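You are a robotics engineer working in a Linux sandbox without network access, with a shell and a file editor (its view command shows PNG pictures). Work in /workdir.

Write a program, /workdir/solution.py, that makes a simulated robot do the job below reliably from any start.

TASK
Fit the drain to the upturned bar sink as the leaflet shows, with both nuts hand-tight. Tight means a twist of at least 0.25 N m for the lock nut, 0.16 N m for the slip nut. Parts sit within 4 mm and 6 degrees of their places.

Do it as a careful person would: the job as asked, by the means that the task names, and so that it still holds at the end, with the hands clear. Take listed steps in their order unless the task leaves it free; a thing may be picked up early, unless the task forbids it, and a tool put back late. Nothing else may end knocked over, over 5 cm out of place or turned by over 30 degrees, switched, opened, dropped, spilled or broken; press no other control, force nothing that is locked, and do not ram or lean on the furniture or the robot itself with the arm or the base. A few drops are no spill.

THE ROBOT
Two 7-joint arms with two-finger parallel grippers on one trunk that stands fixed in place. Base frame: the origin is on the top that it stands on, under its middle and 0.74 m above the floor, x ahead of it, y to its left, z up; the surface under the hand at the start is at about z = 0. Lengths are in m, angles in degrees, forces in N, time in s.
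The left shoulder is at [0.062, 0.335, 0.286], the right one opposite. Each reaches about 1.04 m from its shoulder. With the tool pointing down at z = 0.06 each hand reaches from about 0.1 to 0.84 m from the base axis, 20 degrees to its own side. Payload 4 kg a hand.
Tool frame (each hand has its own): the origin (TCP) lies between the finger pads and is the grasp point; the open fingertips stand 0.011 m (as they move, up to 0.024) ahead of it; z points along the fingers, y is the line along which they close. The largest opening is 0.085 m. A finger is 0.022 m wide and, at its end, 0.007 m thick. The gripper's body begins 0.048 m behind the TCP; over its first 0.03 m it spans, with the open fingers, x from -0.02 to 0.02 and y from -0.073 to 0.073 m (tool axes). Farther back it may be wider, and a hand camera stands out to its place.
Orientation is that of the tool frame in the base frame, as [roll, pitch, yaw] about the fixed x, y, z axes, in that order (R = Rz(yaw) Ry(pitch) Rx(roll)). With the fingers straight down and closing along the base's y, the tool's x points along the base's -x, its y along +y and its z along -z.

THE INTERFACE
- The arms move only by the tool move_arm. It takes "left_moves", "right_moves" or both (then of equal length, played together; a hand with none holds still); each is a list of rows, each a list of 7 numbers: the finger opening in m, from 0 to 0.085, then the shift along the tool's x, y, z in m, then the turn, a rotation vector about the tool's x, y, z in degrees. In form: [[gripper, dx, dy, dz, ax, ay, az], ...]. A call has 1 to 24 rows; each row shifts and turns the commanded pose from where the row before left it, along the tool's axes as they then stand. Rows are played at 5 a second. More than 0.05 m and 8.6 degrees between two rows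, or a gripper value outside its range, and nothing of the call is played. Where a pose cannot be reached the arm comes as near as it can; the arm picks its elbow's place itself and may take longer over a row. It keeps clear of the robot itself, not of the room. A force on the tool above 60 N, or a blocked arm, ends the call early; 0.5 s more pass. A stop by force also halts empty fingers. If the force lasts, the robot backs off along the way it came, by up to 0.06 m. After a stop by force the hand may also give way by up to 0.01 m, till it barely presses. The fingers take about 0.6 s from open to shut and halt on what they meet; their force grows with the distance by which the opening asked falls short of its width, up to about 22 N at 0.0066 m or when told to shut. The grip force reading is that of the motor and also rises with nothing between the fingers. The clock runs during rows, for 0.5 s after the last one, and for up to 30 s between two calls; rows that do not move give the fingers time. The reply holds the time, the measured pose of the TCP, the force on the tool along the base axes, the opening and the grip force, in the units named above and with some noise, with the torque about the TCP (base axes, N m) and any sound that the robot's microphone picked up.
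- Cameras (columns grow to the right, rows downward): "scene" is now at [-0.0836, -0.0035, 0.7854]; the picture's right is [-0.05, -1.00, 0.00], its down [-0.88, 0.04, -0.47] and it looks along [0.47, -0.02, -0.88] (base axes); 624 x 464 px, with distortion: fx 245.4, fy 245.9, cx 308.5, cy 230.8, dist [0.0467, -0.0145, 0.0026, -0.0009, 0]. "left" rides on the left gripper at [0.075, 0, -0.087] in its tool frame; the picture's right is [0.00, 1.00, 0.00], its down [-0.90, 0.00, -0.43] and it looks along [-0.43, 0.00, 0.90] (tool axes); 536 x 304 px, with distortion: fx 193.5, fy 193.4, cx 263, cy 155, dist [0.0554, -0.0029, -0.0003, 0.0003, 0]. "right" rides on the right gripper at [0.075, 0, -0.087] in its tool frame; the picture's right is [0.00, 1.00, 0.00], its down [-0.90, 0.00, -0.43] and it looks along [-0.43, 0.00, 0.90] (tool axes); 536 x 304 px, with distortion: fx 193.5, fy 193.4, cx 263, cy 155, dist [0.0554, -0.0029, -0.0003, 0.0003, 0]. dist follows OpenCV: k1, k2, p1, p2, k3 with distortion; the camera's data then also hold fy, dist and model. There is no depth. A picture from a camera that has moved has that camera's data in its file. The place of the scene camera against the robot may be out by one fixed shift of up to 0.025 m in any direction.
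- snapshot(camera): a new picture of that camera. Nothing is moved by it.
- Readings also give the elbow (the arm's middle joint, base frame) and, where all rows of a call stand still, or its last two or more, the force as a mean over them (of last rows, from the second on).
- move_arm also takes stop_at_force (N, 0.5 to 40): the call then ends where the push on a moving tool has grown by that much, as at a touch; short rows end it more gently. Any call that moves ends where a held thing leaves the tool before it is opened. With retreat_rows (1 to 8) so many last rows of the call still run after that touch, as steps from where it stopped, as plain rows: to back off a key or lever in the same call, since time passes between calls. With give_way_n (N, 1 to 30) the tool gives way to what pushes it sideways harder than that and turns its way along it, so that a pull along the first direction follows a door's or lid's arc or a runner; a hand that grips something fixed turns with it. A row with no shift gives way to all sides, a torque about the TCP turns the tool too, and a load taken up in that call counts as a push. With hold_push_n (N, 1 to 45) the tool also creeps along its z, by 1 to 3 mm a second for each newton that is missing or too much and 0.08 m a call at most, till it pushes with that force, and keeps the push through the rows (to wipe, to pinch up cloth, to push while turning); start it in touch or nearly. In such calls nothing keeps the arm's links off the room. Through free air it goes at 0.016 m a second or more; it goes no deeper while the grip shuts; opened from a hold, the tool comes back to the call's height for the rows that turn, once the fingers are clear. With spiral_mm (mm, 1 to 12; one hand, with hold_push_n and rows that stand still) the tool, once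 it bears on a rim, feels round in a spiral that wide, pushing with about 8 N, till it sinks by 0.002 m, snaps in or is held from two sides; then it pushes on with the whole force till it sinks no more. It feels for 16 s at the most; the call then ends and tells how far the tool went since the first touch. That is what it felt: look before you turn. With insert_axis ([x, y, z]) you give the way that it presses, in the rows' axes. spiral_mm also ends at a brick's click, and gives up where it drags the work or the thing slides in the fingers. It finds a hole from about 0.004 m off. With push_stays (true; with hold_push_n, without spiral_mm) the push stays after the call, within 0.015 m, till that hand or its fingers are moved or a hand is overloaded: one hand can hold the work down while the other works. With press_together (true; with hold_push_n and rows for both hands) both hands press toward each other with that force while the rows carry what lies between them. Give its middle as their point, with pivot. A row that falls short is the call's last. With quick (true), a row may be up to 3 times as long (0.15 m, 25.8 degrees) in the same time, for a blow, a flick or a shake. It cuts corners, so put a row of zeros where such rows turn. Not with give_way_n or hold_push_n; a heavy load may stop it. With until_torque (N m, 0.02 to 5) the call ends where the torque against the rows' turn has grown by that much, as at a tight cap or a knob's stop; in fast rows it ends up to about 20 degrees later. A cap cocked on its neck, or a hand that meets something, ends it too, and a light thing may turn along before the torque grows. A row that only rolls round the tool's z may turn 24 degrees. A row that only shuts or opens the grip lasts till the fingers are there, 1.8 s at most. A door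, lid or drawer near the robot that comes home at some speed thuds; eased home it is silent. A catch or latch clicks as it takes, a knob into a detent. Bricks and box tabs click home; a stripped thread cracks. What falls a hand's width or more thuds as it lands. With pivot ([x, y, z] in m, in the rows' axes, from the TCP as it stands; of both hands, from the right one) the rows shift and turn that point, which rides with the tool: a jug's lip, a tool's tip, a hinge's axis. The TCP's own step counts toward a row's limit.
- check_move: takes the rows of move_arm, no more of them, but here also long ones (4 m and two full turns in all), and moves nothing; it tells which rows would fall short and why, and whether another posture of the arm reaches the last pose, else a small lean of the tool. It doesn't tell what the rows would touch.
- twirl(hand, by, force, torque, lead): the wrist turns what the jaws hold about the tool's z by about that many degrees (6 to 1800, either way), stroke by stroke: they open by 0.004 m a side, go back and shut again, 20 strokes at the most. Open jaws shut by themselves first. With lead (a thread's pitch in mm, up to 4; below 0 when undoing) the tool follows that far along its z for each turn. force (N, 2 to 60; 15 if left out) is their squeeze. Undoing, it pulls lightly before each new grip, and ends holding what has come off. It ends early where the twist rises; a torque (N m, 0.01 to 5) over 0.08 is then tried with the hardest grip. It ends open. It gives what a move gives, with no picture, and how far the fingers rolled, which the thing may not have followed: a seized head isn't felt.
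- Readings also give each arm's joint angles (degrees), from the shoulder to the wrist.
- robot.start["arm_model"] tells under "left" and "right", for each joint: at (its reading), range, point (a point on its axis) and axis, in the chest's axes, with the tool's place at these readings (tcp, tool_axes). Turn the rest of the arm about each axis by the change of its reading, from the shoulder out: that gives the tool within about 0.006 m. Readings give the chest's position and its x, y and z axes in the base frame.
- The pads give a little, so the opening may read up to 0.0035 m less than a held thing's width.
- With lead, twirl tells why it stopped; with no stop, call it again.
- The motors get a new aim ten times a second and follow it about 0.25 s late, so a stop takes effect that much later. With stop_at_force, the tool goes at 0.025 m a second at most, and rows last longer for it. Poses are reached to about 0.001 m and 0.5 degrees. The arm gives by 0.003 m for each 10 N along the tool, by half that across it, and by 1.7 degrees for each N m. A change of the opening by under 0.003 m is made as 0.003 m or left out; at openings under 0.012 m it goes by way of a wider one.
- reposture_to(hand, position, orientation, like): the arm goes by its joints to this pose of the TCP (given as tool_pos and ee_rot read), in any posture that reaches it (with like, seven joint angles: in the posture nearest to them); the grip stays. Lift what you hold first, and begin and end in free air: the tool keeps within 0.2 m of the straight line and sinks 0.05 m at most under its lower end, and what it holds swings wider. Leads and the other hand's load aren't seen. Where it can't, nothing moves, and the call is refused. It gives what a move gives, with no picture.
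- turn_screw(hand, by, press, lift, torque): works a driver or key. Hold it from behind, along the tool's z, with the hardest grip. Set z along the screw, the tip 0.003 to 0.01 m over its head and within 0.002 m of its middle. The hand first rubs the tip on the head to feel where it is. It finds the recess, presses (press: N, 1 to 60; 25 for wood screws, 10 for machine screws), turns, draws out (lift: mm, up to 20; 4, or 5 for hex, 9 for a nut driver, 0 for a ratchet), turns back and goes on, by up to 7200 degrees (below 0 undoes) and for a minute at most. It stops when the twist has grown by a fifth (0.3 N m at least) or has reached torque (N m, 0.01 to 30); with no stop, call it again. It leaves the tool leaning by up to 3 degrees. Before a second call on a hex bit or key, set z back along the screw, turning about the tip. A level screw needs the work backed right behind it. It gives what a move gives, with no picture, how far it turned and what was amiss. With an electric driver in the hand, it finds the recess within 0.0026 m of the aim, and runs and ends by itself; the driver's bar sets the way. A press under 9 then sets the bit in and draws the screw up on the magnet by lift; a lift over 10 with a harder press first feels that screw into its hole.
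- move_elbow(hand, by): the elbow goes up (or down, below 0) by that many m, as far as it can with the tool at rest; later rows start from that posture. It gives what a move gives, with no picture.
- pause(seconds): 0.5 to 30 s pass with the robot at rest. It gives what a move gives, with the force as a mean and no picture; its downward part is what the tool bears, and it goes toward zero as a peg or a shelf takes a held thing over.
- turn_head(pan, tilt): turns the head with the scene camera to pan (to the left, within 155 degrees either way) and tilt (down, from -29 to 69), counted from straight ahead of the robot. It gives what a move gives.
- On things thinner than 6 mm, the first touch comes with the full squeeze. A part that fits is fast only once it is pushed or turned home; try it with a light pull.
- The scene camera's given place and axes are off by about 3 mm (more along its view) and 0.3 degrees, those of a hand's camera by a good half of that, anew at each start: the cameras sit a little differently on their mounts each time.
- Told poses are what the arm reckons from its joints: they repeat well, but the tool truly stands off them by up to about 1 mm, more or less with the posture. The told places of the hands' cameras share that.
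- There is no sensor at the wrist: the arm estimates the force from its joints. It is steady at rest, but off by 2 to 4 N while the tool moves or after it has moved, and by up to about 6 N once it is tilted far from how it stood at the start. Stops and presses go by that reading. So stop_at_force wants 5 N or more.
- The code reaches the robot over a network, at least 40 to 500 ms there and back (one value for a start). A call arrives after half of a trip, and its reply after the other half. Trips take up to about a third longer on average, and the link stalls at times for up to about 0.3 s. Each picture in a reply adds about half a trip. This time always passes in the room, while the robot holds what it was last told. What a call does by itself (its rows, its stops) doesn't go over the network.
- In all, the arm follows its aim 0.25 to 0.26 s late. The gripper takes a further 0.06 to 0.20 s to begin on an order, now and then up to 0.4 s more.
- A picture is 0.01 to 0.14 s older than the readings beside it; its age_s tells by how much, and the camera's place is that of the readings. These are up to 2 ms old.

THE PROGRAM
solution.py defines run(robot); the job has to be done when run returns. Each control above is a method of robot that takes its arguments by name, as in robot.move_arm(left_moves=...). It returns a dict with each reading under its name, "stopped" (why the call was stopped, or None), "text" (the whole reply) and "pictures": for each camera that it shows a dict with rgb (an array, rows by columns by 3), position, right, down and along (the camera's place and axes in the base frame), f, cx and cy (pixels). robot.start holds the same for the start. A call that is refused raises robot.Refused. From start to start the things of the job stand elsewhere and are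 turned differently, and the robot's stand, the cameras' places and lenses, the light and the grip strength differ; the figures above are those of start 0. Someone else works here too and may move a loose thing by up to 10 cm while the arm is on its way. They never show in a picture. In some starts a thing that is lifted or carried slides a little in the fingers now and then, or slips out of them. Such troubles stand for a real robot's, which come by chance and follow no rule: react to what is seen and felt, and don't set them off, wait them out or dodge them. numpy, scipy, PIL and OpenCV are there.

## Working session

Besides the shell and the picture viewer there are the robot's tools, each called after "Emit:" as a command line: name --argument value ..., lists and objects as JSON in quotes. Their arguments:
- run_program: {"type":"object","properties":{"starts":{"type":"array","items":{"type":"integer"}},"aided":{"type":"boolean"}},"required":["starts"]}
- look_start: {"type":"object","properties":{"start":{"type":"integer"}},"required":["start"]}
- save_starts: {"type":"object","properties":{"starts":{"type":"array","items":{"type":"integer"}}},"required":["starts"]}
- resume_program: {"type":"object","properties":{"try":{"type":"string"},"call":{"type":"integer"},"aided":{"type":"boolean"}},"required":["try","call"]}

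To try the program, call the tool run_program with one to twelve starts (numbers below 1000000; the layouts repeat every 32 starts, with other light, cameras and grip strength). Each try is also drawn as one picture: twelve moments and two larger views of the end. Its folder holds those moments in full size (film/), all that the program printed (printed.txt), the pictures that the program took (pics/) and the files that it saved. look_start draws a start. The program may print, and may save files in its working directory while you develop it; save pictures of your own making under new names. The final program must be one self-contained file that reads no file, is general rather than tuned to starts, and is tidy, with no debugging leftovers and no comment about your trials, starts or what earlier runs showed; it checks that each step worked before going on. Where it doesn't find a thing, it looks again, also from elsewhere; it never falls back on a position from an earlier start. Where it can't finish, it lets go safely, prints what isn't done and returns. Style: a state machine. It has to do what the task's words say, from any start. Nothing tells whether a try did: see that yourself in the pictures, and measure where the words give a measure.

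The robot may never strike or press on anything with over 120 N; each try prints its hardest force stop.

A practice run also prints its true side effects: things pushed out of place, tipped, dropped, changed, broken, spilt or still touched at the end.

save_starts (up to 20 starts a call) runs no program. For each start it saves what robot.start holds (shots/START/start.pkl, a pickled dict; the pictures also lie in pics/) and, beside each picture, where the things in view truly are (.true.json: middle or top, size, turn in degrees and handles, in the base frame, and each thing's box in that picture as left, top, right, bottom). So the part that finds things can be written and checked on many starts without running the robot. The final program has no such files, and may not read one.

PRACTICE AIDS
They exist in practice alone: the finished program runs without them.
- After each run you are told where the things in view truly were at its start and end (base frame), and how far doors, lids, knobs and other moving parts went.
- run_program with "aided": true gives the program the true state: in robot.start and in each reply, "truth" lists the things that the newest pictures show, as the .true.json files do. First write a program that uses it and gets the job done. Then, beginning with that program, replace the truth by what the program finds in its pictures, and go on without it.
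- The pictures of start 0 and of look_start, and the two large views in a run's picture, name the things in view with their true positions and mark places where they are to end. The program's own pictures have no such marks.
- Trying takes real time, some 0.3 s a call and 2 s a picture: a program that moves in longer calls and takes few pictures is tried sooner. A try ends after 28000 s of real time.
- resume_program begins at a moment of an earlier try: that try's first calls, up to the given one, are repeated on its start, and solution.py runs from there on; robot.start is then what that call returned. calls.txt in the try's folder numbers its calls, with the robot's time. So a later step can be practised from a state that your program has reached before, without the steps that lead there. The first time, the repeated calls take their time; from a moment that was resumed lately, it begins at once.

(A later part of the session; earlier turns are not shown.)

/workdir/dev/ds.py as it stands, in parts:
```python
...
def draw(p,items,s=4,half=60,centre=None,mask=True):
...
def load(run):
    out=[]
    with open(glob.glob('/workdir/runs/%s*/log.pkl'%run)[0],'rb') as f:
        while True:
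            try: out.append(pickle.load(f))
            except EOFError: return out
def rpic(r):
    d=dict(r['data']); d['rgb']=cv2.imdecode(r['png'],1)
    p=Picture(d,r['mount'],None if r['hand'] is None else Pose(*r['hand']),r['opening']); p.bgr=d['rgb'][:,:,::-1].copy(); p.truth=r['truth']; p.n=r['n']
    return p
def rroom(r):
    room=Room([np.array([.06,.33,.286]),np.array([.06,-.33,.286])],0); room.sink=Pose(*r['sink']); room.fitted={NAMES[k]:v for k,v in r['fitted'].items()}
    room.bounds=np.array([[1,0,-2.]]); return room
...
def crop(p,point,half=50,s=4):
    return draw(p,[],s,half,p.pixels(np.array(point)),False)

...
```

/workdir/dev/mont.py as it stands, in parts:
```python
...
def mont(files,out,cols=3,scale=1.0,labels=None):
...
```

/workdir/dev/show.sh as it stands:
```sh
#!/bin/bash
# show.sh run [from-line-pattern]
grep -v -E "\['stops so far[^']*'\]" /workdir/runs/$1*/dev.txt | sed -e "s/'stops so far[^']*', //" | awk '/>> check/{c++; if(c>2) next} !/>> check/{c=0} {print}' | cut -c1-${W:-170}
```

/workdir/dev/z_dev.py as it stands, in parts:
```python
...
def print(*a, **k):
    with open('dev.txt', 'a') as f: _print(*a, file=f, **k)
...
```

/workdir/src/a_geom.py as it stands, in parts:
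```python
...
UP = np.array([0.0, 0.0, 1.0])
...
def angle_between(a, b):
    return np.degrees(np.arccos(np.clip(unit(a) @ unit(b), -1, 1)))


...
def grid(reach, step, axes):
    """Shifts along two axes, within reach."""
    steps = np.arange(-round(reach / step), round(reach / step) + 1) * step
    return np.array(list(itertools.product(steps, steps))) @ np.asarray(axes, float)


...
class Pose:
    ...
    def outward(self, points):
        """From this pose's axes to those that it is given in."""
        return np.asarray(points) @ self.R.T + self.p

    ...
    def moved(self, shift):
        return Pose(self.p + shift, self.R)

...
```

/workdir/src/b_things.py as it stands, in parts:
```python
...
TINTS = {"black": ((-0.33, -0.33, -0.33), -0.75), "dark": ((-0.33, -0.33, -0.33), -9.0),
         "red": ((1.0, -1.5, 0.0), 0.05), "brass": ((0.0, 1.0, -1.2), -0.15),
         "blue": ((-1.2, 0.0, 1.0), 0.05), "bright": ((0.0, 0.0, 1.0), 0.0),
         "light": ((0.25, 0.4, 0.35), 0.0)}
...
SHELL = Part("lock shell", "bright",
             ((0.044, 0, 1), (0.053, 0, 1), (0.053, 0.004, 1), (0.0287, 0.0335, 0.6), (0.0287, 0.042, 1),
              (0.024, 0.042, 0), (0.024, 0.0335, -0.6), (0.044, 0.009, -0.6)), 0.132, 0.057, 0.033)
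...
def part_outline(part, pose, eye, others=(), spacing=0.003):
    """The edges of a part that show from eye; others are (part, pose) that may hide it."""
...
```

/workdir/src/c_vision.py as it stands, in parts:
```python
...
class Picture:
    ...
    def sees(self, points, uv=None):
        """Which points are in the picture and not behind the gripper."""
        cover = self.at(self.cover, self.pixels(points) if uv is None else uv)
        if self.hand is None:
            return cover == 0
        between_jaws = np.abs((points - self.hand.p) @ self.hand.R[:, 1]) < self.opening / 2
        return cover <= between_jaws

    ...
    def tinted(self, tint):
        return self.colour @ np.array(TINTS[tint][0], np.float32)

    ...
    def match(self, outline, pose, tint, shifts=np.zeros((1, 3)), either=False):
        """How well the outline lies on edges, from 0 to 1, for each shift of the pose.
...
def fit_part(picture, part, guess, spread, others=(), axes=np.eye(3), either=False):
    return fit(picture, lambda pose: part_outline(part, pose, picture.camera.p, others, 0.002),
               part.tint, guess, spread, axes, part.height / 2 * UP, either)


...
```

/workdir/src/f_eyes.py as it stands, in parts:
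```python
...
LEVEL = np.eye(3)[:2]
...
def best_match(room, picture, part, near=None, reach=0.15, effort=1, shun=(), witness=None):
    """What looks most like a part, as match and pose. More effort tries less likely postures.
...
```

```bash
cd /workdir; W=150 dev/show.sh 044_start7 | tail -n 60; echo; echo =======; W=150 dev/show.sh 045_start1 | grep -v " travel " | head -120
```

```text
    891 best_match lock shell e1 0.39 at [459.9, 87.3, -0.0] tilt 0 err [29.9, -10.7, -15.0] (true tilt 122)
    893 best_match lock shell e2 0.73 at [413.2, 97.8, 47.8] tilt 126 err [-11.8, 16.0, -0.5] (true tilt 122)
    898 right travel [0.43  0.088 0.181] yaw -30 lean 10 q [46, 40, -14, 75, 21, 67, -96]
    899 best_match lock shell e3 0.38 at [412.3, 107.4, 45.2] tilt 126 err [-1.8, 15.6, -3.0] (true tilt 122)
    904 right travel [ 0.265 -0.685  0.38 ] yaw -60 lean 0 q [-57, 13, 4, 78, -1, 89, 1]
    906 best_match lock shell e2 0.60 at [-14.9, 456.2, 47.9] tilt 126 err [-432.0, 347.1, -0.4] (true tilt 122)
     >> check 0, 11, 12, 13, 14, 15 (row 1: the arm would meet the robot's body; short by 0.035 m and 7.0 degrees; another posture of the arm reaches 
     >> check 0, 11, 12, 13, 14, 15 (row 1: the arm would meet the robot's body; short by 0.035 m and 7.0 degrees; another posture of the arm reaches 
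    916 best_match lock shell e2 0.68 at [-428.0, 48.7, 47.9] tilt 126 err [-841.1, -48.3, -0.4] (true tilt 122)
    919 left travel [-0.359  0.009  0.238] yaw -30 lean 0 q [147, 33, 8, 74, -5, 73, -108]
    920 best_match lock shell e3 0.59 at [-268.8, 174.1, 52.8] tilt 119 err [-685.7, 63.3, 6.5] (true tilt 122)
    928 left travel [ 0.265 -0.22   0.306] yaw -30 lean 25 q [89, 27, 16, 77, 12, 60, -50]
    929 locate_sink True [291.0, -234.5] yaw 135.0 err [1.0, -1.5]
    929 best_match lock shell e3 0.58 at [345.3, -288.0, 174.9] tilt 126 err [-98.9, -376.6, 126.6] (true tilt 122)
    933 left travel [0.422 0.118 0.179] yaw 15 lean 25 q [56, 17, 13, 120, 32, 34, -85]
    934 best_match lock shell e3 0.28 at [416.6, 67.1, 47.8] tilt 126 err [-16.5, -14.2, -0.5] (true tilt 122)
    937 left travel [0.293 0.13  0.181] yaw 15 lean 10 q [53, 7, 4, 127, 13, 42, -73]
    938 best_match lock shell e3 0.65 at [427.2, 83.0, 41.1] tilt 124 err [6.9, -0.6, -6.8] (true tilt 122)
== fetch [lock shell] call 938 t=2889
== pick [lock shell] call 938 t=2889
    943 left travel [0.4   0.113 0.143] yaw -127 lean 7 q [17, 29, -16, 103, 3, 55, 94]
    944 again 0.61 at [420.9, 82.1, 47.9] tilt 122 err [0.7, -1.0, 0.9] (true tilt 122)
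    944 best_match lock shell W e3 0.58 at [420.8, 82.1, 47.9] tilt 122 err [0.7, -1.0, 0.9] (true tilt 122)
== pick [lock shell] call 944 t=2909
    947 left travel [0.459 0.062 0.149] yaw -122 lean 4 q [22, 32, -14, 96, 5, 50, 85]
    948 again 0.65 at [421.0, 82.1, 46.3] tilt 122 err [1.2, -1.2, -0.7] (true tilt 122)
    948 best_match lock shell W e3 0.72 at [421.8, 81.9, 50.2] tilt 117 err [2.8, -1.0, 4.6] (true tilt 122)
    950 left feel_toward False left [0.1, 0.1, 0.2] F [0.0, -0.5, -1.8]
    952 again 0.70 at [421.4, 82.9, 48.5] tilt 117 err [3.1, -0.5, 2.8] (true tilt 122)
    953 left grasp opening 0.0079 force 23.1 held [-3.5, 48.5, 23.1] slant -114
== set_aside [lock shell] call 955 t=2940
    958 left travel [0.354 0.064 0.098] yaw -150 lean -65 q [94, 54, 16, 114, 55, 60, 20]
    959 left feel_toward False left [0.3, 0.3, -0.1] F [1.8, -0.3, -3.0] foot 0.0510
== find [lock shell] call 961 t=2952
    964 left travel [0.323 0.073 0.175] yaw -120 lean 0 q [42, 18, -3, 112, 1, 50, 75]
    965 best_match lock shell e3 0.88 at [339.4, 96.1, 0.0] tilt 0 err [0.4, -1.9, 0.0] (true tilt 0)
== fetch [lock shell] call 965 t=2957
== pick [lock shell] call 965 t=2957
    973 left travel [-0.23  0.04  0.38] yaw -135 lean 0 q [124, 14, -14, 78, 4, 89, -3]
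    978 right travel [0.339 0.096 0.128] yaw -30 lean 0 q [45, 39, -19, 88, 15, 56, -98]
    979 again 0.93 at [339.1, 96.0, 0.0] tilt 0 err [0.1, -2.0, 0.0] (true tilt 0)
    981 right feel_toward False left [0.3, -0.1, 0.4] F [0.2, 0.8, -0.1]
    983 again 0.94 at [339.2, 95.9, -0.0] tilt 0 err [0.2, -2.1, -0.0] (true tilt 0)
    984 right grasp opening 0.0581 force 23.0 held [0.3, 0.0, 52.7] slant -0
== place [lock shell] call 986 t=3001
    990 right travel [ 0.291 -0.234  0.271] yaw -30 lean -0 q [7, -5, -14, 118, -2, 67, -50]
    991 fit_held kept at [291.1, -234.4, 218.3] tilt 0 err [1.1, -0.4, 0.3] (true tilt 0)
    991 locate_sink True [289.7, -234.5] yaw 134.8 err [-0.3, -1.5]
     >> 994 move_arm ['stopped in row 1 (right hand): the force on the tool changed by as much as was asked; the commanded pose now l']
    994 right feel_toward True left [-0.6, -0.4, -3.9] F [-0.5, 1.1, 1.2] foot 0.1319
== check [lock shell] call 996 t=3020
    999 right travel [ 0.327 -0.256  0.237] yaw -30 lean -12 q [0, 8, -8, 113, -6, 68, -35]
    1000 locate_sink True [289.8, -234.4] yaw 134.8 err [-0.2, -1.4]
    1000 fit_seated lock shell [0.0, 0.0, 0.0] tilt 0 true [0.29, -0.233, 0.153] [0.132, 0.174] tilt 0 yaw -122.0
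== finish [lock nut] call 1000 t=3023
    1007 right travel [ 0.265 -0.685  0.38 ] yaw -60 lean 0 q [-57, 13, 4, 78, -1, 89, 1]
Not done: the lock nut is not fitted.
Not done: the tailpiece washer is not fitted.
Not done: the tailpiece is not fitted.
Not done: the slip nut is not fitted.

=======
== survey [lock shell] call 0 t=353
    1 locate_sink True [355.3, -33.3] yaw 89.9 err [-4.7, -2.3]
    7 best_match lock shell e1 0.26 at [50.6, 340.6, -0.0] tilt 0 err [-335.4, 425.6, -158.0] (true tilt 44)
    7 best_match lock shell e1 0.28 at [48.3, -345.5, 0.0] tilt 0 err [-337.7, -260.5, -158.0] (true tilt 44)
== find [lock shell] call 7 t=363
    8 best_match lock shell e1 0.29 at [-143.9, 73.3, -0.0] tilt 0 err [-529.9, 158.3, -158.0] (true tilt 44)
    10 best_match lock shell e2 0.59 at [595.9, 451.6, 47.1] tilt 126 err [219.2, 522.4, -144.2] (true tilt 44)
    16 locate_sink True [361.8, -30.8] yaw 89.8 err [1.8, 0.2]
    20 locate_sink True [361.2, -30.4] yaw 90.1 err [1.2, 0.6]
    24 locate_sink False [361.2, -30.4] yaw 90.1
    24 calibrate 2 views [0.3, 0.5, 2.0] [ 0.13 -0.   -0.  ] sink [361.5, -31.0]
    32 best_match lock shell e3 0.57 at [604.0, 277.0, 46.5] tilt 120 err [200.1, 358.8, -142.9] (true tilt 44)
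    38 best_match lock shell e2 0.55 at [39.8, -332.3, 47.1] tilt 126 err [-361.1, -239.1, -144.3] (true tilt 44)
    43 locate_sink True [361.1, -32.2] yaw 89.9 err [1.1, -1.2]
    47 locate_sink False [361.1, -32.2] yaw 89.9
    52 locate_sink True [358.6, -30.9] yaw 90.1 err [-1.4, 0.1]
    52 calibrate 2 views [0.7, 0.2, 3.7] [ 0.06  0.01 -0.01] sink [360.0, -31.8]
    59 best_match lock shell e3 0.59 at [60.1, -338.9, 47.1] tilt 126 err [-315.9, -267.6, -144.2] (true tilt 44)
    64 best_match lock shell e2 0.58 at [570.5, 98.9, 47.8] tilt 126 err [179.5, 167.7, -143.5] (true tilt 44)
    70 best_match lock shell e3 0.57 at [374.9, 44.5, 174.9] tilt 126 err [-11.2, 112.5, -16.4] (true tilt 44)
    74 locate_sink True [361.8, -31.7] yaw 90.0 err [1.8, -0.7]
    74 best_match lock shell e3 0.55 at [311.4, 91.2, 174.9] tilt 126 err [-73.6, 159.3, -16.4] (true tilt 44)
    79 best_match lock shell e3 0.51 at [318.2, 284.1, 48.2] tilt 127 err [-59.1, 354.8, -143.5] (true tilt 44)
    83 best_match lock shell e3 0.52 at [425.4, 59.8, 179.4] tilt 81 err [59.9, 147.8, 3.6] (true tilt 44)
    93 best_match lock shell e3 0.26 at [155.4, -356.2, 69.3] tilt 76 err [-222.6, -252.5, -104.4] (true tilt 44)
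    97 best_match lock shell e3 0.39 at [529.7, -101.4, 48.4] tilt 125 err [131.2, -28.1, -142.7] (true tilt 44)
    106 best_match lock shell e3 0.40 at [249.0, -109.9, 175.4] tilt 128 err [-140.7, -8.7, -16.5] (true tilt 44)
    115 best_match lock shell e3 0.39 at [517.1, 15.4, 47.9] tilt 124 err [101.4, 59.3, -140.9] (true tilt 40)
    120 best_match lock shell e3 0.49 at [-87.5, 58.5, 47.8] tilt 126 err [-514.6, 86.6, -141.5] (true tilt 40)
    125 best_match lock shell e3 0.67 at [447.4, 47.2, 174.9] tilt 126 err [26.8, 102.8, -14.4] (true tilt 40)
    129 best_match lock shell W e3 0.00 ([0.433, -0.044, 0.177], 40)
    134 best_match lock shell e3 0.35 at [197.0, -237.1, 19.0] tilt 21 err [-230.0, -197.6, -138.4] (true tilt 40)
    138 best_match lock shell e3 0.33 at [841.6, -260.0, 47.1] tilt 126 err [400.5, -231.0, -142.2] (true tilt 40)
    145 best_match lock shell e3 0.41 at [333.2, 294.3, 47.1] tilt 126 err [-92.6, 322.9, -142.2] (true tilt 40)
    149 best_match lock shell e3 0.48 at [346.6, 296.9, 47.1] tilt 126 err [-78.6, 325.8, -142.2] (true tilt 40)
    161 best_match lock shell e3 0.33 at [146.8, -310.9, 47.1] tilt 126 err [-271.6, -275.5, -142.3] (true tilt 40)
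    173 best_match lock shell e3 0.39 at [453.6, -239.4, 51.1] tilt 35 err [19.0, -183.4, -108.8] (true tilt 40)
    183 best_match lock shell e3 0.41 at [-89.4, 173.4, 48.3] tilt 131 err [-506.7, 217.4, -142.6] (true tilt 40)
    188 best_match lock shell e3 0.44 at [625.3, 326.7, 49.8] tilt 119 err [174.0, 372.0, -137.4] (true tilt 40)
    197 best_match lock shell e3 0.39 at [60.5, -345.8, 47.9] tilt 126 err [-371.5, -284.8, -141.4] (true tilt 40)
    202 best_match lock shell e3 0.44 at [674.8, -579.1, 47.6] tilt 126 err [225.2, -531.4, -141.7] (true tilt 40)
    209 best_match lock shell e3 0.43 at [316.1, 377.0, 47.9] tilt 126 err [-128.5, 433.4, -141.4] (true tilt 40)
    213 best_match lock shell e3 0.54 at [343.7, 362.3, 47.9] tilt 126 err [-78.4, 393.2, -141.4] (true tilt 40)
    220 best_match lock shell e3 0.37 at [326.7, -734.0, 47.0] tilt 124 err [-105.3, -672.7, -141.9] (true tilt 40)
    224 best_match lock shell e3 0.42 at [335.5, -675.2, 47.1] tilt 126 err [-89.7, -646.3, -142.2] (true tilt 40)
    233 best_match lock shell e3 0.39 at [-102.2, 451.2, 47.8] tilt 126 err [-529.1, 511.1, -141.5] (true tilt 40)
    239 best_match lock shell e3 0.37 at [629.0, 402.8, 47.9] tilt 126 err [179.0, 447.3, -141.4] (true tilt 40)
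    249 best_match lock shell e3 0.55 at [-26.0, -451.1, 53.8] tilt 42 err [-473.2, -407.5, -107.7] (true tilt 40)
    257 best_match lock shell e3 0.58 at [703.5, -392.2, 47.6] tilt 124 err [253.3, -346.0, -141.3] (true tilt 40)
The lock shell is nowhere to be seen.
== check [lock shell] call 257 t=1098
    263 locate_sink False [361.8, -31.7] yaw 90.0
    263 fit_seated lock shell None true [0.433, -0.044, 0.177] [0.113, 0.241] tilt 40 yaw -139.0
    263 best_match lock shell e3 0.63 at [419.9, -43.6, 161.1] tilt 40 err [0.4, -0.4, 0.2] (true tilt 40)
    268 best_match lock shell W e3 0.77 at [417.5, -44.2, 165.7] tilt 47 err [-0.2, -0.6, 3.1] (true tilt 40)
The lock shell is not in its place.
== fetch [lock shell] call 268 t=1138
== pick [lock shell] call 268 t=1138
    272 again 0.75 at [417.3, -43.8, 165.7] tilt 47 err [-0.4, -0.5, 3.1] (true tilt 40)
    272 best_match lock shell W e3 0.68 at [417.2, -44.0, 165.7] tilt 47 err [-0.4, -0.6, 3.1] (true tilt 40)
    274 right feel_toward False left [0.1, -0.4, 0.3] F [2.0, 0.7, 1.2]
    276 again 0.43 at [417.8, -44.3, 165.7] tilt 47 err [0.2, -1.0, 3.1] (true tilt 40)
    276 best_match lock shell W e3 0.70 at [412.7, -43.5, 158.7] tilt 37 err [-7.6, 1.0, -1.5] (true tilt 40)
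== pick [lock shell] call 277 t=1177
    281 again 0.72 at [412.5, -43.6, 158.7] tilt 37 err [-7.9, 1.2, -1.5] (true tilt 40)
    281 best_match lock shell W e3 0.63 at [412.9, -44.0, 159.5] tilt 38 err [-7.2, 0.6, -0.9] (true tilt 40)
    283 right feel_toward False left [-0.0, -0.1, -0.1] F [2.8, 0.2, -1.1]
    285 again 0.50 at [413.3, -43.6, 160.0] tilt 37 err [-7.0, 1.5, -0.3] (true tilt 40)
    285 best_match lock shell W e3 0.50 at [427.1, -50.8, 175.4] tilt 124 err [-22.8, -2.2, -13.3] (true tilt 40)
    286 right grasp opening 0.0577 force 36.5 held [-13.0, 0.0, 55.6] slant 17
    287 right feel_toward False left [0.9, -0.6, 1.5] F [1.5, 1.5, -3.7] foot 0.2065
== place [lock shell] call 287 t=1209
    292 fit_held kept at [362.9, -31.5, 218.6] tilt 0 err [-4.1, -2.4, -6.4] (true tilt 4)
    292 locate_sink True [359.6, -31.4] yaw 90.1 err [-0.4, -0.4]
     >> 295 move_arm ['stopped in row 17 (right hand): the force on the tool changed by as much as was asked; the commanded pose now ']
    295 right feel_toward True left [-0.1, -0.3, -28.4] F [-0.2, -0.1, 0.2] foot 0.1564
    297 fit_held kept at [360.2, -32.0, 209.1] tilt 0 err [-5.0, -2.0, -5.9] (true tilt 4)
    297 locate_sink True [359.6, -31.6] yaw 90.2 err [-0.4, -0.6]
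     >> 300 move_arm ['stopped in row 18 (right hand): the force on the tool changed by as much as was asked; the commanded pose now ']
    300 right feel_toward True left [0.1, -0.8, -29.6] F [-1.2, -0.1, -0.8] foot 0.1576
    302 fit_held kept at [359.9, -31.1, 209.1] tilt 0 err [-4.0, -2.1, -5.9] (true tilt 5)
    302 locate_sink True [359.8, -31.6] yaw 90.1 err [-0.2, -0.6]
     >> 304 move_arm ['stopped in row 18 (right hand): the force on the tool changed by as much as was asked; the commanded pose now ']
    304 right feel_toward True left [-0.1, 0.2, -28.3] F [-0.3, -0.2, 1.1] foot 0.1563
    306 fit_held kept at [359.8, -30.5, 208.5] tilt 0 err [-4.3, -2.6, -7.5] (true tilt 4)
    306 locate_sink True [359.6, -31.5] yaw 90.1 err [-0.4, -0.5]
     >> 309 move_arm ['stopped in row 19 (right hand): the force on the tool changed by as much as was asked; the commanded pose now ']
    309 right feel_toward True left [0.4, 0.2, -26.4] F [-0.1, 0.3, -1.6] foot 0.1544
    311 fit_held kept at [360.1, -31.2, 209.1] tilt 0 err [-3.9, -2.3, -5.9] (true tilt 4)
    311 locate_sink True [359.6, -31.5] yaw 90.1 err [-0.4, -0.5]
     >> 313 move_arm ['stopped in row 19 (right hand): the force on the tool changed by as much as was asked; the commanded pose now ']
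    313 right feel_toward True left [-0.1, -0.5, -27.8] F [-0.4, -0.2, 0.3] foot 0.1558
    315 fit_held kept at [360.5, -31.4, 208.4] tilt 0 err [-4.5, -1.4, -5.6] (true tilt 6)
    315 locate_sink True [359.7, -31.4] yaw 90.1 err [-0.3, -0.4]
     >> 317 move_arm ['stopped in row 18 (right hand): the force on the tool changed by as much as was asked; the commanded pose now ']
    317 right feel_toward True left [-0.8, -0.1, -30.5] F [0.4, -0.4, -0.1] foot 0.1585
    319 fit_held kept at [360.1, -31.0, 208.3] tilt 0 err [-3.9, -2.0, -5.7] (true tilt 6)
    319 locate_sink True [359.6, -31.4] yaw 90.1 err [-0.4, -0.4]
     >> 321 move_arm ['stopped in row 17 (right hand): the force on the tool changed by as much as was asked; the commanded pose now ']
    321 right feel_toward True left [-0.5, -0.1, -29.8] F [0.5, -0.6, 2.2] foot 0.1578
    323 fit_held kept at [360.4, -30.9, 209.1] tilt 0 err [-3.7, -1.8, -5.9] (true tilt 6)
    323 locate_sink True [359.7, -31.6] yaw 90.1 err [-0.3, -0.6]
     >> 325 move_arm ['stopped in row 18 (right hand): the force on the tool changed by as much as was asked; the commanded pose now ']
    325 right feel_toward True left [-0.4, -0.1, -28.6] F [0.5, -0.2, 0.7] foot 0.1566
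    327 fit_held kept at [360.3, -31.2, 208.3] tilt 0 err [-3.7, -2.3, -5.7] (true tilt 5)
    327 locate_sink True [359.8, -31.4] yaw 90.1 err [-0.2, -0.4]
     >> 330 move_arm ['stopped in row 20 (right hand): the force on the tool changed by as much as was asked; the commanded pose now ']
    330 right feel_toward True left [0.5, 0.8, -25.5] F [-1.7, 0.4, -0.4] foot 0.1535
    332 fit_held kept at [360.8, -30.8, 208.4] tilt 0 err [-4.2, -1.8, -5.6] (true tilt 5)
    332 locate_sink True [359.9, -31.6] yaw 90.1 err [-0.1, -0.6]
     >> 335 move_arm ['stopped in row 20 (right hand): the force on the tool changed by as much as was asked; the commanded pose now ']
    335 right feel_toward True left [2.1, -0.1, -20.5] F [-0.9, -0.1, 0.6] foot 0.1485
    337 fit_held kept at [361.0, -31.8, 208.4] tilt 0 err [-4.0, -2.9, -5.6] (true tilt 5)
    337 locate_sink True [359.6, -31.4] yaw 90.1 err [-0.4, -0.4]
     >> 340 move_arm ['stopped in row 18 (right hand): the force on the tool changed by as much as was asked; the commanded pose now ']
    340 right feel_toward True left [0.5, -0.5, -28.2] F [0.9, 1.7, -0.4] foot 0.1562
The lock shell does not go on as it is held.
== set_aside [lock shell] call 341 t=1322
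    347 right feel_toward False left [0.9, 0.2, 1.4] F [1.5, -0.8, -0.1] foot -0.0004
== find [lock shell] call 349 t=1338
```

```bash
cd /workdir/dev; cat bodd.py; cat ds.py | head -120; cat drops.py x7.py x8.py resume.py
```

```text
# fallen parts: true matches, and phantoms on the sink
from ds import *
from multiprocessing import Pool
recs=[];neg=[]
for run in RUNS:
    if int(run[:3])<24: continue
    seen=Counter()
    for r in load(run):
        if r['hand'] is None or r['state'] not in('find','pick','check') or not r['part'] or r['load'] or r['sink'] is None: continue
        part=checked(run,r) or NAMES[r['part']]; t=r['truth'].get(part.name)
        off=t and length((np.array(t['centre'])-r['sink'][0])[:2])
        if t and (4<t['tilt']<176 or (t['centre'][2]>0.1 and off>0.01)):
            key=(part.name,tuple(np.round(t['centre'],2))); seen[key]+=1
            if seen[key]<=3: recs.append((run,r,part.name,True))
        elif r['state']=='check' and r['n']%4==0 and int(run[:3])>=35 and part is not SLIP_NUT and t and off<0.005:
            neg.append((run,r,PARTS[PARTS.index(part)+1].name,False))
def one(a):
    run,r,name,pos=a; part=NAMES[name]; p=rpic(r); room=rroom(r); room.lifted.add(part); room.fitted.pop(part,None); t=r['truth'].get(name); t0=time.time()
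    if pos:
        c=np.array(t['centre'])
        if p.sees(c+circle(part.radius,0)).mean()<0.7: return None
        m,pose=best_match(room,p,part,c,0.15,3)
        return run,r['n'],name,t['tilt'],round(c[2],2),round(float(m),2),pose and round(float(1000*length(pose.outward(part.height/2*UP)-c)),1),pose and round(angle_between(pose.axis,UP)),round(time.time()-t0,1)
    m,pose=best_match(room,p,part,room.sink.p,0.15,3,[np.array(t['centre'])] if t else [])
    return run,r['n'],name,'neg',round(float(m),2)
if __name__=='__main__':
    with Pool(2) as P: R=[x for x in P.map(one,recs+neg,1) if x]
    pickle.dump(R,open('/tmp/odd_%s.pkl'%sys.argv[1],'wb'))
    if len(sys.argv)>2:
        O={x[:3]:x for x in pickle.load(open('/tmp/odd_%s.pkl'%sys.argv[2],'rb'))}
        for x in R:
            o=O.get(x[:3])
            if x[3]!='neg' and o and (x[5]<0.65 or (x[6] or 99)>6 or o[5]<0.65 or (o[6] or 99)>6): print(*x[:5],'|',*o[5:],'->',*x[5:])
    for part in PARTS:
        X=[x for x in R if x[2]==part.name and x[3]!='neg']
        print(part.name,len(X),'ok',sum(x[5]>0.6 and x[6]<6 for x in X),'wrong',sum(x[5]>0.6 and x[6]>=6 for x in X),'time %.1f'%np.mean([x[-1] for x in X] or [0]),'neg',sorted([x[4] for x in R if x[2]==part.name and x[3]=='neg'])[::-1])
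import sys,glob,json,re,os,time,cv2,numpy as np
sys.path.insert(0,'/workdir/dev')
from mont import mont
src=''.join(open(f).read() for f in sorted(glob.glob('/workdir/src/[a-z]_*.py')))
exec(compile(src,'sol','exec'))
A0=np.column_stack([[0,1,0],[-0.9026,0,-0.4307],[-0.4307,0,0.9026]])
NAMES={p.name:p for p in PARTS}; NAMES['flanged tailpiece']=TAILPIECE
def pic(f,opening=0.085,mount=np.zeros(6)):
    d=json.load(open(f.replace('.png','.json'))); d['rgb']=cv2.imread(f)[:,:,::-1].copy()
    hand=None
    if 'scene' not in f:
        R=np.column_stack([d[k] for k in('right','down','along')])@A0.T
        hand=Pose(np.array(d['position'])-R@CAMERA,R)
    p=Picture(d,mount,hand,opening); p.bgr=d['rgb'][:,:,::-1].copy(); p.f=f
    return p
def truth(k):
    T={}
    for c in('scene','left','right'):
        for t in json.load(open('/workdir/shots/%d/pics/000_%s.true.json'%(k%32,c)))['things']: T[t['name']]=t
    return T
def draw(p,items,s=4,half=60,centre=None,mask=True):
    im=cv2.resize(p.bgr,None,fx=s,fy=s,interpolation=cv2.INTER_CUBIC)
    if mask:
        for c in cv2.findContours(cv2.resize((p.cover==0).astype(np.uint8),None,fx=s,fy=s,interpolation=0),cv2.RETR_LIST,cv2.CHAIN_APPROX_NONE)[0]: cv2.polylines(im,[c],True,(255,255,0),1)
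    U=[]
    for o,pose in items:
        uv,n=p.trace(o,pose);U.append(uv)
        for a,b in zip((uv+.5)*s-.5,n):
            cv2.circle(im,tuple(int(v*16) for v in a),14,(0,255,0),-1,cv2.LINE_AA,4)
    if centre is None:
        U=np.vstack(U);centre=(U.min(0)+U.max(0))/2
    if half is None: return im
    return cv2.getRectSubPix(im,(int(2*half*s),int(2*half*s)),tuple(float(v) for v in np.array(centre)*s))
import pickle
def load(run):
    out=[]
    with open(glob.glob('/workdir/runs/%s*/log.pkl'%run)[0],'rb') as f:
        while True:
            try: out.append(pickle.load(f))
            except EOFError: return out
def rpic(r):
    d=dict(r['data']); d['rgb']=cv2.imdecode(r['png'],1)
    p=Picture(d,r['mount'],None if r['hand'] is None else Pose(*r['hand']),r['opening']); p.bgr=d['rgb'][:,:,::-1].copy(); p.truth=r['truth']; p.n=r['n']
    return p
def rroom(r):
    room=Room([np.array([.06,.33,.286]),np.array([.06,-.33,.286])],0); room.sink=Pose(*r['sink']); room.fitted={NAMES[k]:v for k,v in r['fitted'].items()}
    room.bounds=np.array([[1,0,-2.]]); return room
def tpose(r,part):
    t=r['truth'].get(part.name)
    return t and Pose(np.array(t['centre'])-part.height/2*UP,np.eye(3))
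def crop(p,point,half=50,s=4):
    return draw(p,[],s,half,p.pixels(np.array(point)),False)

def checked(run,r):
    if r['state'] not in('check','confirm') or r['hand'] is None: return None
    if int(run[:3])>=23 and r['state']=='check' and r['fitted']: return NAMES[list(r['fitted'])[-1]]
    return r['part'] and NAMES[r['part']]
RUNS=sorted(os.path.basename(os.path.dirname(f)) for f in glob.glob('/workdir/runs/*/log.pkl'))
import random
RNG = random.Random()
_c2 = Link.call
def dropcall(self, control, **a):
    job = DEV['job']; arm = job.arm if job else None
    key = arm and arm.name + '_moves'
    if control == 'move_arm' and arm.load and DEV['state'] == 'place' and DROPS.get(arm.load.name, 0) > 0 and key in a and 'stop_at_force' not in a:
        rows = a[key]
        if RNG.random() < len(rows) / 16 or length((arm.pose.p - job.room.sink.p)[:2]) < 0.07:
            k = RNG.randrange(len(rows)); DROPS[arm.load.name] -= 1
            rows = [list(r) for r in rows[:k + 2]]
            for r in rows[k:]: r[0] = min(arm.opening + 0.008, WIDEST)
            _c2(self, control, **{key: rows})
            print('   ## DROP', arm.load.name, 'from', np.round(arm.pose.p, 3)); arm.aim = arm.pose
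            return _c2(self, control, **{key: [[0.0] * 7]})
    return _c2(self, control, **a)
Link.call = dropcall
def skip_to(job, part):
    for p in PARTS[:PARTS.index(part)]:
        job.room.fitted[p] = TIGHT_SEAT.get(p, p.seat); job.tight.add(p); job.room.loose.pop(p, None); job.room.lifted.add(p)
DROPS = {p.name: 1 for p in PARTS}
def dev_main(job):
    RNG.seed(int(1e4 * job.link.readings['left_tool_pos'][0]) + 5)
    job.run()
DROPS = {}
def dev_main(job):
    skip_to(job, SHELL); job.room.lifted.add(SHELL)
    _n = Job.next_step
    Job.next_step = lambda s: s.finish if s.part is LOCK_NUT else _n(s)
    job.run()
_J = Job.__init__
def _jinit(self, robot):
    if 'arm_model' not in robot.start:
        s = pickle.load(open('/workdir/shots/0/start.pkl', 'rb'))
        r = robot.pause(seconds=0.5)
        for k, v in r.items(): robot.start[k] = v
        for k in ('arm_model', 'head pan, tilt', 'chest position'): robot.start.setdefault(k, s[k])
    _J(self, robot)
    for arm in self.arms: arm.jaws = min(arm.opening, WIDEST)
Job.__init__ = _jinit
```

```bash
cd /workdir/dev; export OMP_NUM_THREADS=1 OPENBLAS_NUM_THREADS=1; cat z_dev.py | head -150; cat mont.py
```

```text
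# ======== development harness
import pickle, time, traceback
_print = print
def print(*a, **k):
    with open('dev.txt', 'a') as f: _print(*a, file=f, **k)
DEV = dict(truth={}, n=0, job=None, log=[], state='')
_call = Link.call
def call(self, control, **a):
    r = _call(self, control, **a)
    DEV['n'] += 1
    if control == 'snapshot':
        DEV['truth'] = {t['name'].replace('flanged ', ''): t for t in r.get('truth', [])}
    elif control != 'check_move':
        ex = [l for l in r['text'].split('\n') if not l.startswith(('clock','left_','right_','chest','head pan','taken','left joints','right joints'))]
        if ex: print('     >>', DEV['n'], control, [e[:110] for e in ex])
    elif 'fall short' in r['text']:
        print('     >> check', r['text'][-150:].replace('\n', ' '))
    return r
Link.call = call
_pinit = Picture.__init__
def pinit(self, data, mount, hand=None, opening=None):
    _pinit(self, data, mount, hand, opening)
    job = DEV['job']; self.truth = DEV['truth']
    ok, jpg = cv2.imencode('.png', data['rgb'])
    d = {k: v for k, v in data.items() if k != 'rgb'}
    rec = dict(n=DEV['n'], state=DEV['state'], data=d, png=jpg, mount=mount, hand=None if hand is None else (hand.p, hand.R), opening=opening, truth=self.truth,
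               part=job.undone[0].name if job.undone else None, arm=job.arm.name, load=bool(job.arm.load), held=None if job.arm.held is None else (job.arm.held.p, job.arm.held.R),
               sink=None if job.room.sink is None else (job.room.sink.p, job.room.sink.R), fitted={p.name: z for p, z in job.room.fitted.items()})
    with open('log.pkl', 'ab') as f: pickle.dump(rec, f)
Picture.__init__ = pinit
def mm(v): return np.round(np.asarray(v) * 1000, 1).tolist()
def err(part, pose, picture):
    t = picture.truth.get(part.name)
    s = 'at %s tilt %.0f' % (mm(pose.p), angle_between(pose.axis, UP))
    if t: s += ' err %s (true tilt %s)' % (mm(pose.outward(part.height / 2 * UP) - t['centre']), t['tilt'])
    return s
def hook(name, show):
    f = globals()[name]
    def g(*a, **k):
        r = f(*a, **k); s = show(r, *a, **k)
        if s: print('   ', DEV['n'], name, s)
        return r
    globals()[name] = g
def _sink(r, room, picture, held=()):
    t = picture.truth.get('bar sink')
    return '%s %s yaw %.1f' % (r, mm(room.sink.p[:2]) if room.sink else None, bearing(room.sink.R[:, 0]) if room.sink else 0) + (' err %s' % mm(room.sink.p[:2] - t['centre'][:2]) if t and r else '')
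hook('locate_sink', _sink)
hook('calibrate', lambda r, room, v: '%d views %s %s sink %s' % (len(v), mm(r[:3]), np.round(r[3:], 2), mm(room.sink.p[:2])))
def _best(r, room, picture, part, near=None, reach=0, effort=1, shun=(), witness=None):
    m, pose = r; mine = part is DEV['job'].part
    t = picture.truth.get(part.name)
    good = pose is not None and t and length(pose.outward(part.height / 2 * UP) - t['centre']) < (0.01 if picture.hand is not None else 0.04)
    if not mine and (m < (0.6 if picture.hand is not None else 0.4) or good or not picture.truth): return
    return '%s e%d %.2f %s' % (part.name + ' W' * bool(witness), effort, m, err(part, pose, picture) if pose else (t and (t['centre'], t['tilt'])))
hook('best_match', _best)
_again = Job.look_again
def again(self, picture, sure, enough):
    m, p = fit_resting(self.room, picture, self.part, self.room.loose[self.part])
    print('   ', DEV['n'], 'again %.2f' % m, err(self.part, p, picture))
    return _again(self, picture, sure, enough)
Job.look_again = again
def _held(r, picture, part, held):
    pose = picture.hand.carrying(r)
    return 'kept ' + err(part, pose, picture) if r is held else 'SLIDE %s %.1f  %s' % (mm(r.p - held.p), angle_between(r.axis, held.axis), err(part, pose, picture))
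hook('fit_held', _held)
def _seat(r, room, picture, part):
    t = picture.truth.get(part.name)
    return '%s %s' % (part.name, r and '%s tilt %.0f' % (mm(r.p - room.on_outlet(part.seat).p), angle_between(r.axis, UP))) + (' true %s %s tilt %s yaw %s' % (t['centre'], t['foot_top_z'], t['tilt'], t['yaw']) if t else '')
hook('fit_seated', _seat)
def method(cls, name, show):
    f = getattr(cls, name)
    def g(self, *a, **k):
        r = f(self, *a, **k); print('   ', DEV['n'], self.name, name, show(self, r, *a, **k)); return r
    setattr(cls, name, g)
method(Arm, 'travel', lambda s, r, *a, **k: '%s yaw %.0f lean %.0f q %s' % (np.round(r.p, 3), wrap(r.yaw), r.lean, np.round(s.reading('joint angles')).astype(int).tolist()))
method(Arm, 'feel_toward', lambda s, r, goal, *a, **k: '%s left %s F %s' % (r, mm(goal.p - s.pose.p), s.reading('wrist_force')) + (' foot %.4f' % s.pose.outward(s.held.p)[2] if s.load else ''))
method(Arm, 'grasp', lambda s, r, *a: 'opening %.4f force %s held %s slant %.0f' % (s.opening, s.reading('grasp_force'), mm(s.held.p), s.slant))
method(Arm, 'stroke', lambda s, r, *a: '%.0f %s opening %.4f Mz %s F %s q %s' % (r[0], r[1], s.opening, s.reading('moment')[2], s.reading('wrist_force'), np.round(s.joints[4:]).astype(int).tolist()))
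def state(name):
    f = getattr(Job, name)
    def g(self):
        DEV['state'] = name
        print('== %s [%s] call %d t=%.0f' % (name, self.undone[0].name if self.undone else '', DEV['n'], self.link.readings['clock']))
        return f(self)
    setattr(Job, name, g)
for n in 'survey find pick set_aside place check fetch press_ring tighten_lock_nut tighten_slip_nut confirm recover finish give_up'.split():
    if hasattr(Job, n): state(n)
def run(robot):
    job = DEV['job'] = Job(robot)
    try:
        if 'dev_main' in globals(): dev_main(job)
        else: job.run()
    except Exception:
        print(traceback.format_exc()[-1500:]); _print(traceback.format_exc()[-600:])
    _print(*[l[:90] for l in open('dev.txt').read().split('\n') if l.startswith(('Setback', 'The ', 'Not done', 'RES'))][-14:], sep='\n')
ALL = {}
def true_gaps(arm, pose):
    corners = gripper_blocks(arm.jaws_width())
    if arm.load: corners += [arm.held.outward(circle(r, z)) for r, z, _ in arm.load.profile[1::2]]
    balls = np.vstack([np.pad(np.vstack(corners), ((0, 0), (0, 1))), HAND_BALLS])
    w = pose.outward(-WRIST * UP); e = arm.elbows(w)
    P = np.vstack([pose.outward(balls[:, :3]), np.linspace(e, w, 5)]); r = np.append(balls[:, 3], [0.045] * 5)
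    out = {}
    for name, t in ALL.items():
        q = (P - t['centre']) @ turn(t['yaw'] * UP); h = np.array(t['size']) / 2
        if name == 'drain leaflet':
            d = np.stack([np.abs(q[:, 0]) - h[0], (np.abs(q[:, 1]) - h[1] * (1 - P[:, 2] / 0.265)) * 0.94, P[:, 2] - 0.265], 1)
        elif name == 'sink clip carton' or (name in ('tailpiece', 'lock shell') and DEV['job'].undone and name != DEV['job'].part.name and name not in [p.name for p in DEV['job'].room.fitted] and t['centre'][2] < 0.06):
            d = np.abs(q) - h
        else: continue
        out[name] = np.min(length(np.maximum(d, 0)) - r)
    return out
_follow = Arm.follow
def follow(self, poses, *a, **k):
    ALL.update(DEV['truth']); worst = {}
    for a0, b0 in zip([self.aim] + poses, poses):
        for s in (0.5, 1):
            for name, g in true_gaps(self, a0.toward(b0, s)).items():
                if g < worst.get(name, (0.02 if name[0] in 'ds' else 0.006,))[0]: worst[name] = (round(g, 3), np.round(b0.p, 3).tolist())
    if worst: print('   ## NEAR', DEV['n'], self.name, DEV['state'], worst)
    return _follow(self, poses, *a, **k)
Arm.follow = follow
import sys,cv2,numpy as np
def mont(files,out,cols=3,scale=1.0,labels=None):
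    ims=[cv2.imread(f) if isinstance(f,str) else f for f in files]
    ims=[cv2.resize(i,None,fx=scale,fy=scale,interpolation=cv2.INTER_CUBIC if scale>1 else cv2.INTER_AREA) for i in ims]
    h=max(i.shape[0] for i in ims);w=max(i.shape[1] for i in ims)
    rows=(len(ims)+cols-1)//cols
    M=np.zeros((rows*h,cols*w,3),np.uint8)
    for k,i in enumerate(ims):
        r,c=divmod(k,cols);M[r*h:r*h+i.shape[0],c*w:c*w+i.shape[1]]=i
        lab=labels[k] if labels else (files[k][-28:] if isinstance(files[k],str) else str(k))
        cv2.putText(M,lab,(c*w+3,r*h+12),0,0.4,(0,255,255),1)
    cv2.imwrite(out,M)
if __name__=='__main__':
    mont(sys.argv[4:],sys.argv[1],int(sys.argv[2]),float(sys.argv[3]))
```

```bash
cd /workdir/dev; export OMP_NUM_THREADS=1 OPENBLAS_NUM_THREADS=1; cat > t.py <<'E'
from ds import *
L={r['n']:r for r in load('044_start7')}
ims=[];labs=[]
for n,near in ((305,(.28,-.48,0)),(364,(-.12,.32,0)),(470,(-.02,.44,0)),(548,(.15,-.2,.13)),(899,None),(934,None),(938,None),(948,None),(90,None),(99,None),(142,None),(85,None)):
    r=L[n];p=rpic(r);room=rroom(r);room.lifted.add(SHELL)
    c=np.array(near or r['truth']['lock shell']['centre'])
    m,pose=best_match(room,p,SHELL,c,0.12,3)
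    ims.append(draw(p,[(part_outline(SHELL,pose,p.camera.p,(),0.002),pose)],3,75,mask=True));labs.append('%d %.2f t%.0f'%(n,m,angle_between(pose.axis,UP)))
mont(ims,'m.png',4,1,labs)
E
python3 t.py
```

```text
(no output)
```

View /workdir/dev/m.png

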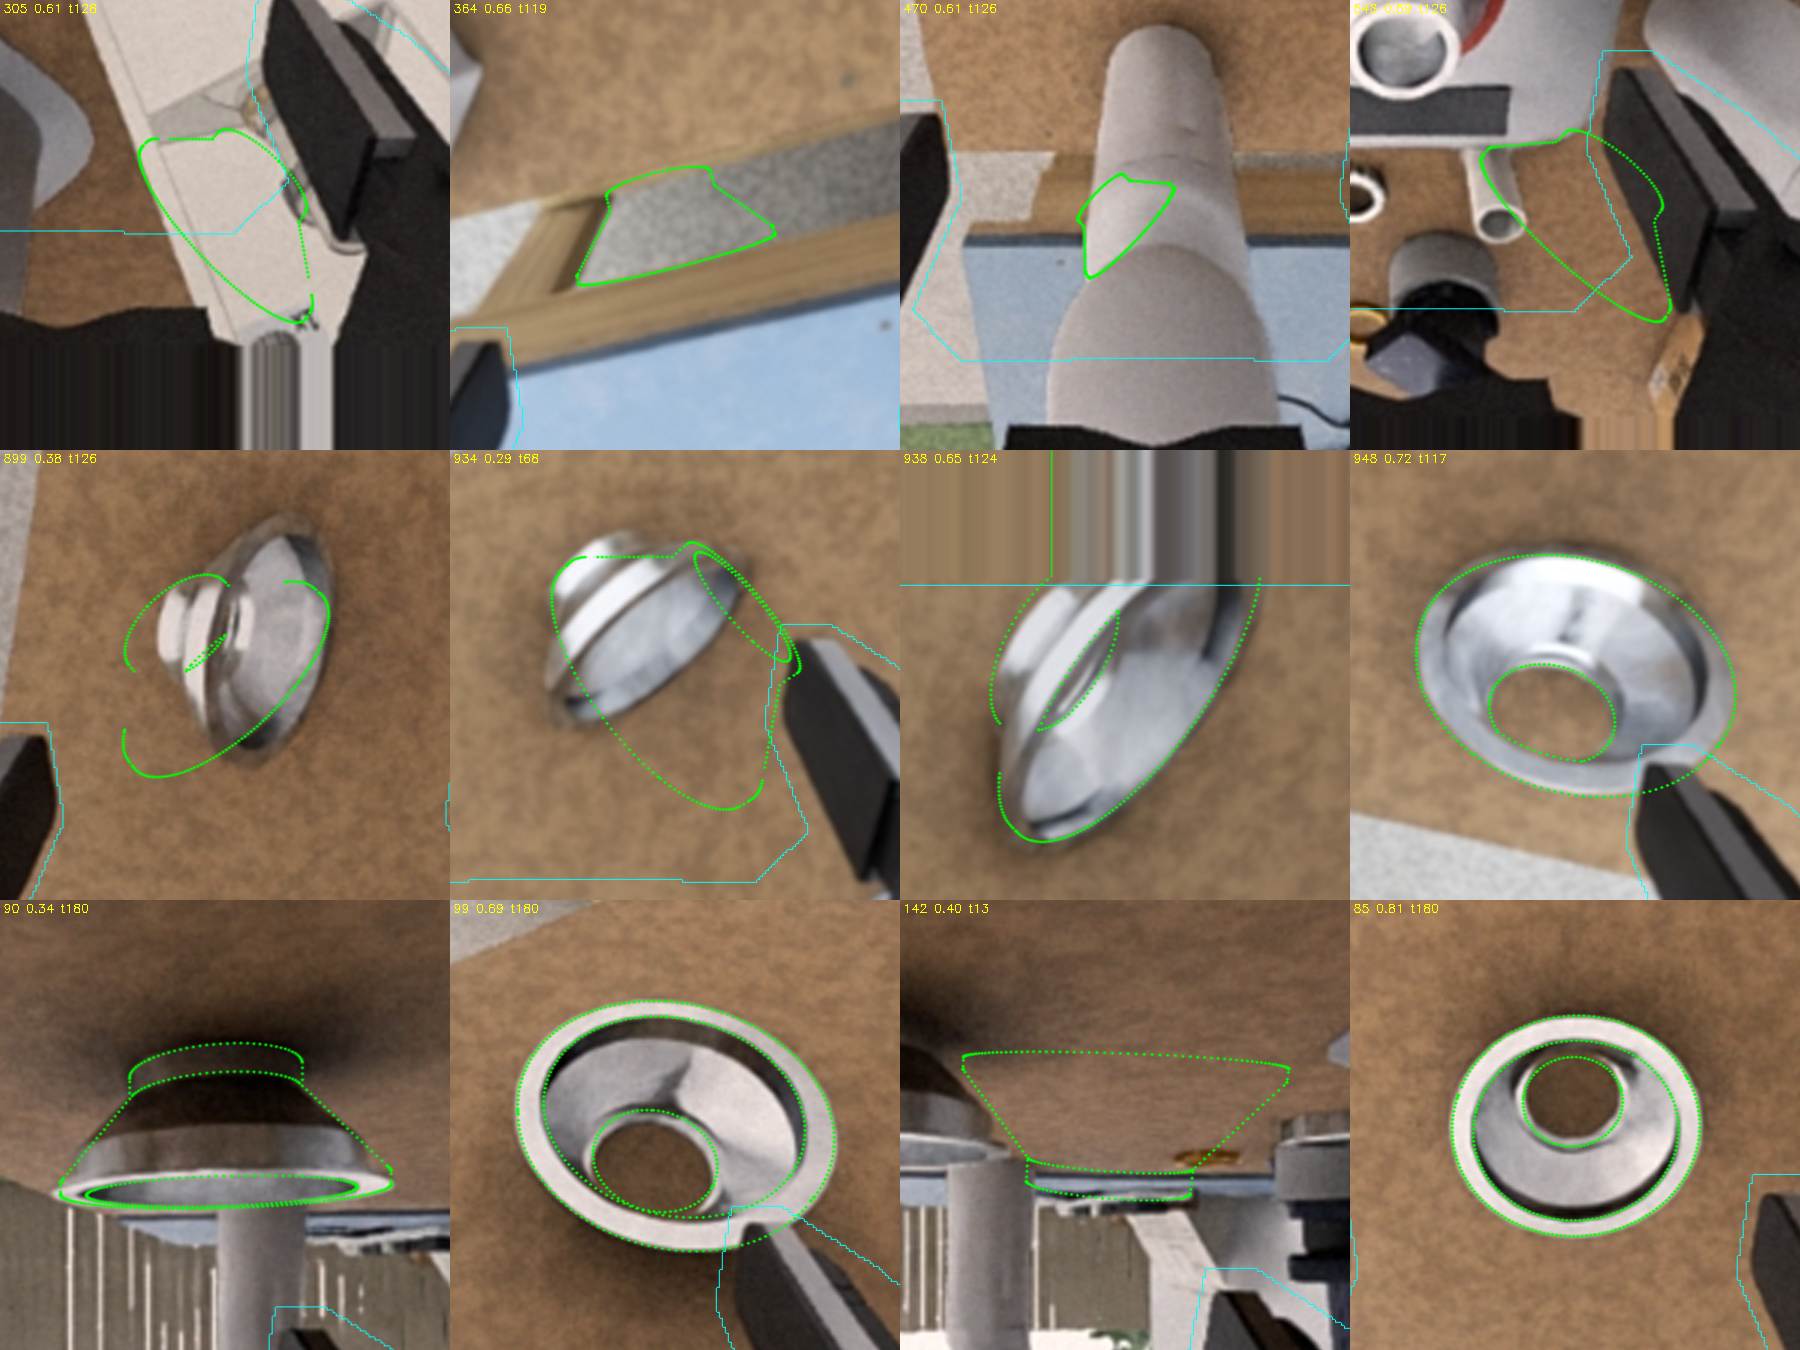

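```bash
cd /workdir/dev; export OMP_NUM_THREADS=1 OPENBLAS_NUM_THREADS=1; cat > t.py <<'E'
from ds import *
import ds
L=load('044_start7')
r=[r for r in L if r['n']==944][0];p=rpic(r);room=rroom(r)
m,P=best_match(room,p,SHELL,np.array(r['truth']['lock shell']['centre']),0.12,3)
print(m,P.p,P.axis)
TINTS['steel']=((-0.6,0,1.0),0.0)
TINTS['steel2']=((-0.4,0,1.0),0.2)
ims=[];labs=[]
last=None
for r in L:
    t=r['truth'].get('lock shell')
    if t and t['tilt']!=last: print(r['n'],t['tilt'],t['centre']); last=t['tilt']
    if not t or t['tilt']!=122 or r['n']>950 or r['hand'] is None: continue
    p=rpic(r)
    if p.sees(P.outward(SHELL.cloud)).mean()<0.6: continue
    out=[]
    for tint in('bright','steel','steel2'):
        SHELL.tint=tint
        sh=grid(0.006,0.001,LEVEL);o=part_outline(SHELL,P,p.camera.p)
        mm=p.match(o,P,tint,sh);g=P.moved(sh[mm.argmax()])
        m,pose=fit_part(p,SHELL,g,(0.005,0.005,0.002,4,4,8)); out.append(round(m,2))
    print(r['n'],out)
    ims.append(draw(p,[(part_outline(SHELL,pose,p.camera.p,(),0.002),pose)],3,60,mask=True));labs.append('%d %s'%(r['n'],out))
    f=np.clip(p.tinted('steel')*400+50,0,255).astype(np.uint8);p.bgr=cv2.cvtColor(f,8)
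    ims.append(crop(p,pose.outward(.02*UP),60,3));labs.append('')
mont(ims,'m.png',4,1,labs)
E
python3 t.py
```

```text
0.5823374253961013 [0.42083698 0.0820586  0.04787594] [ 0.47034543  0.70964777 -0.52457146]
1 180 [0.451, 0.0, 0.021]
884 122 [0.43, 0.098, 0.036]
884 [np.float64(0.42), np.float64(0.73), np.float64(0.64)]
899 [np.float64(0.35), np.float64(0.76), np.float64(0.64)]
929 [np.float64(0.72), np.float64(0.86), np.float64(0.81)]
934 [np.float64(0.59), np.float64(0.81), np.float64(0.74)]
938 [np.float64(0.63), np.float64(0.77), np.float64(0.72)]
944 [np.float64(0.61), np.float64(0.79), np.float64(0.75)]
948 [np.float64(0.65), np.float64(0.81), np.float64(0.78)]
965 0 [0.339, 0.098, 0.021]
```

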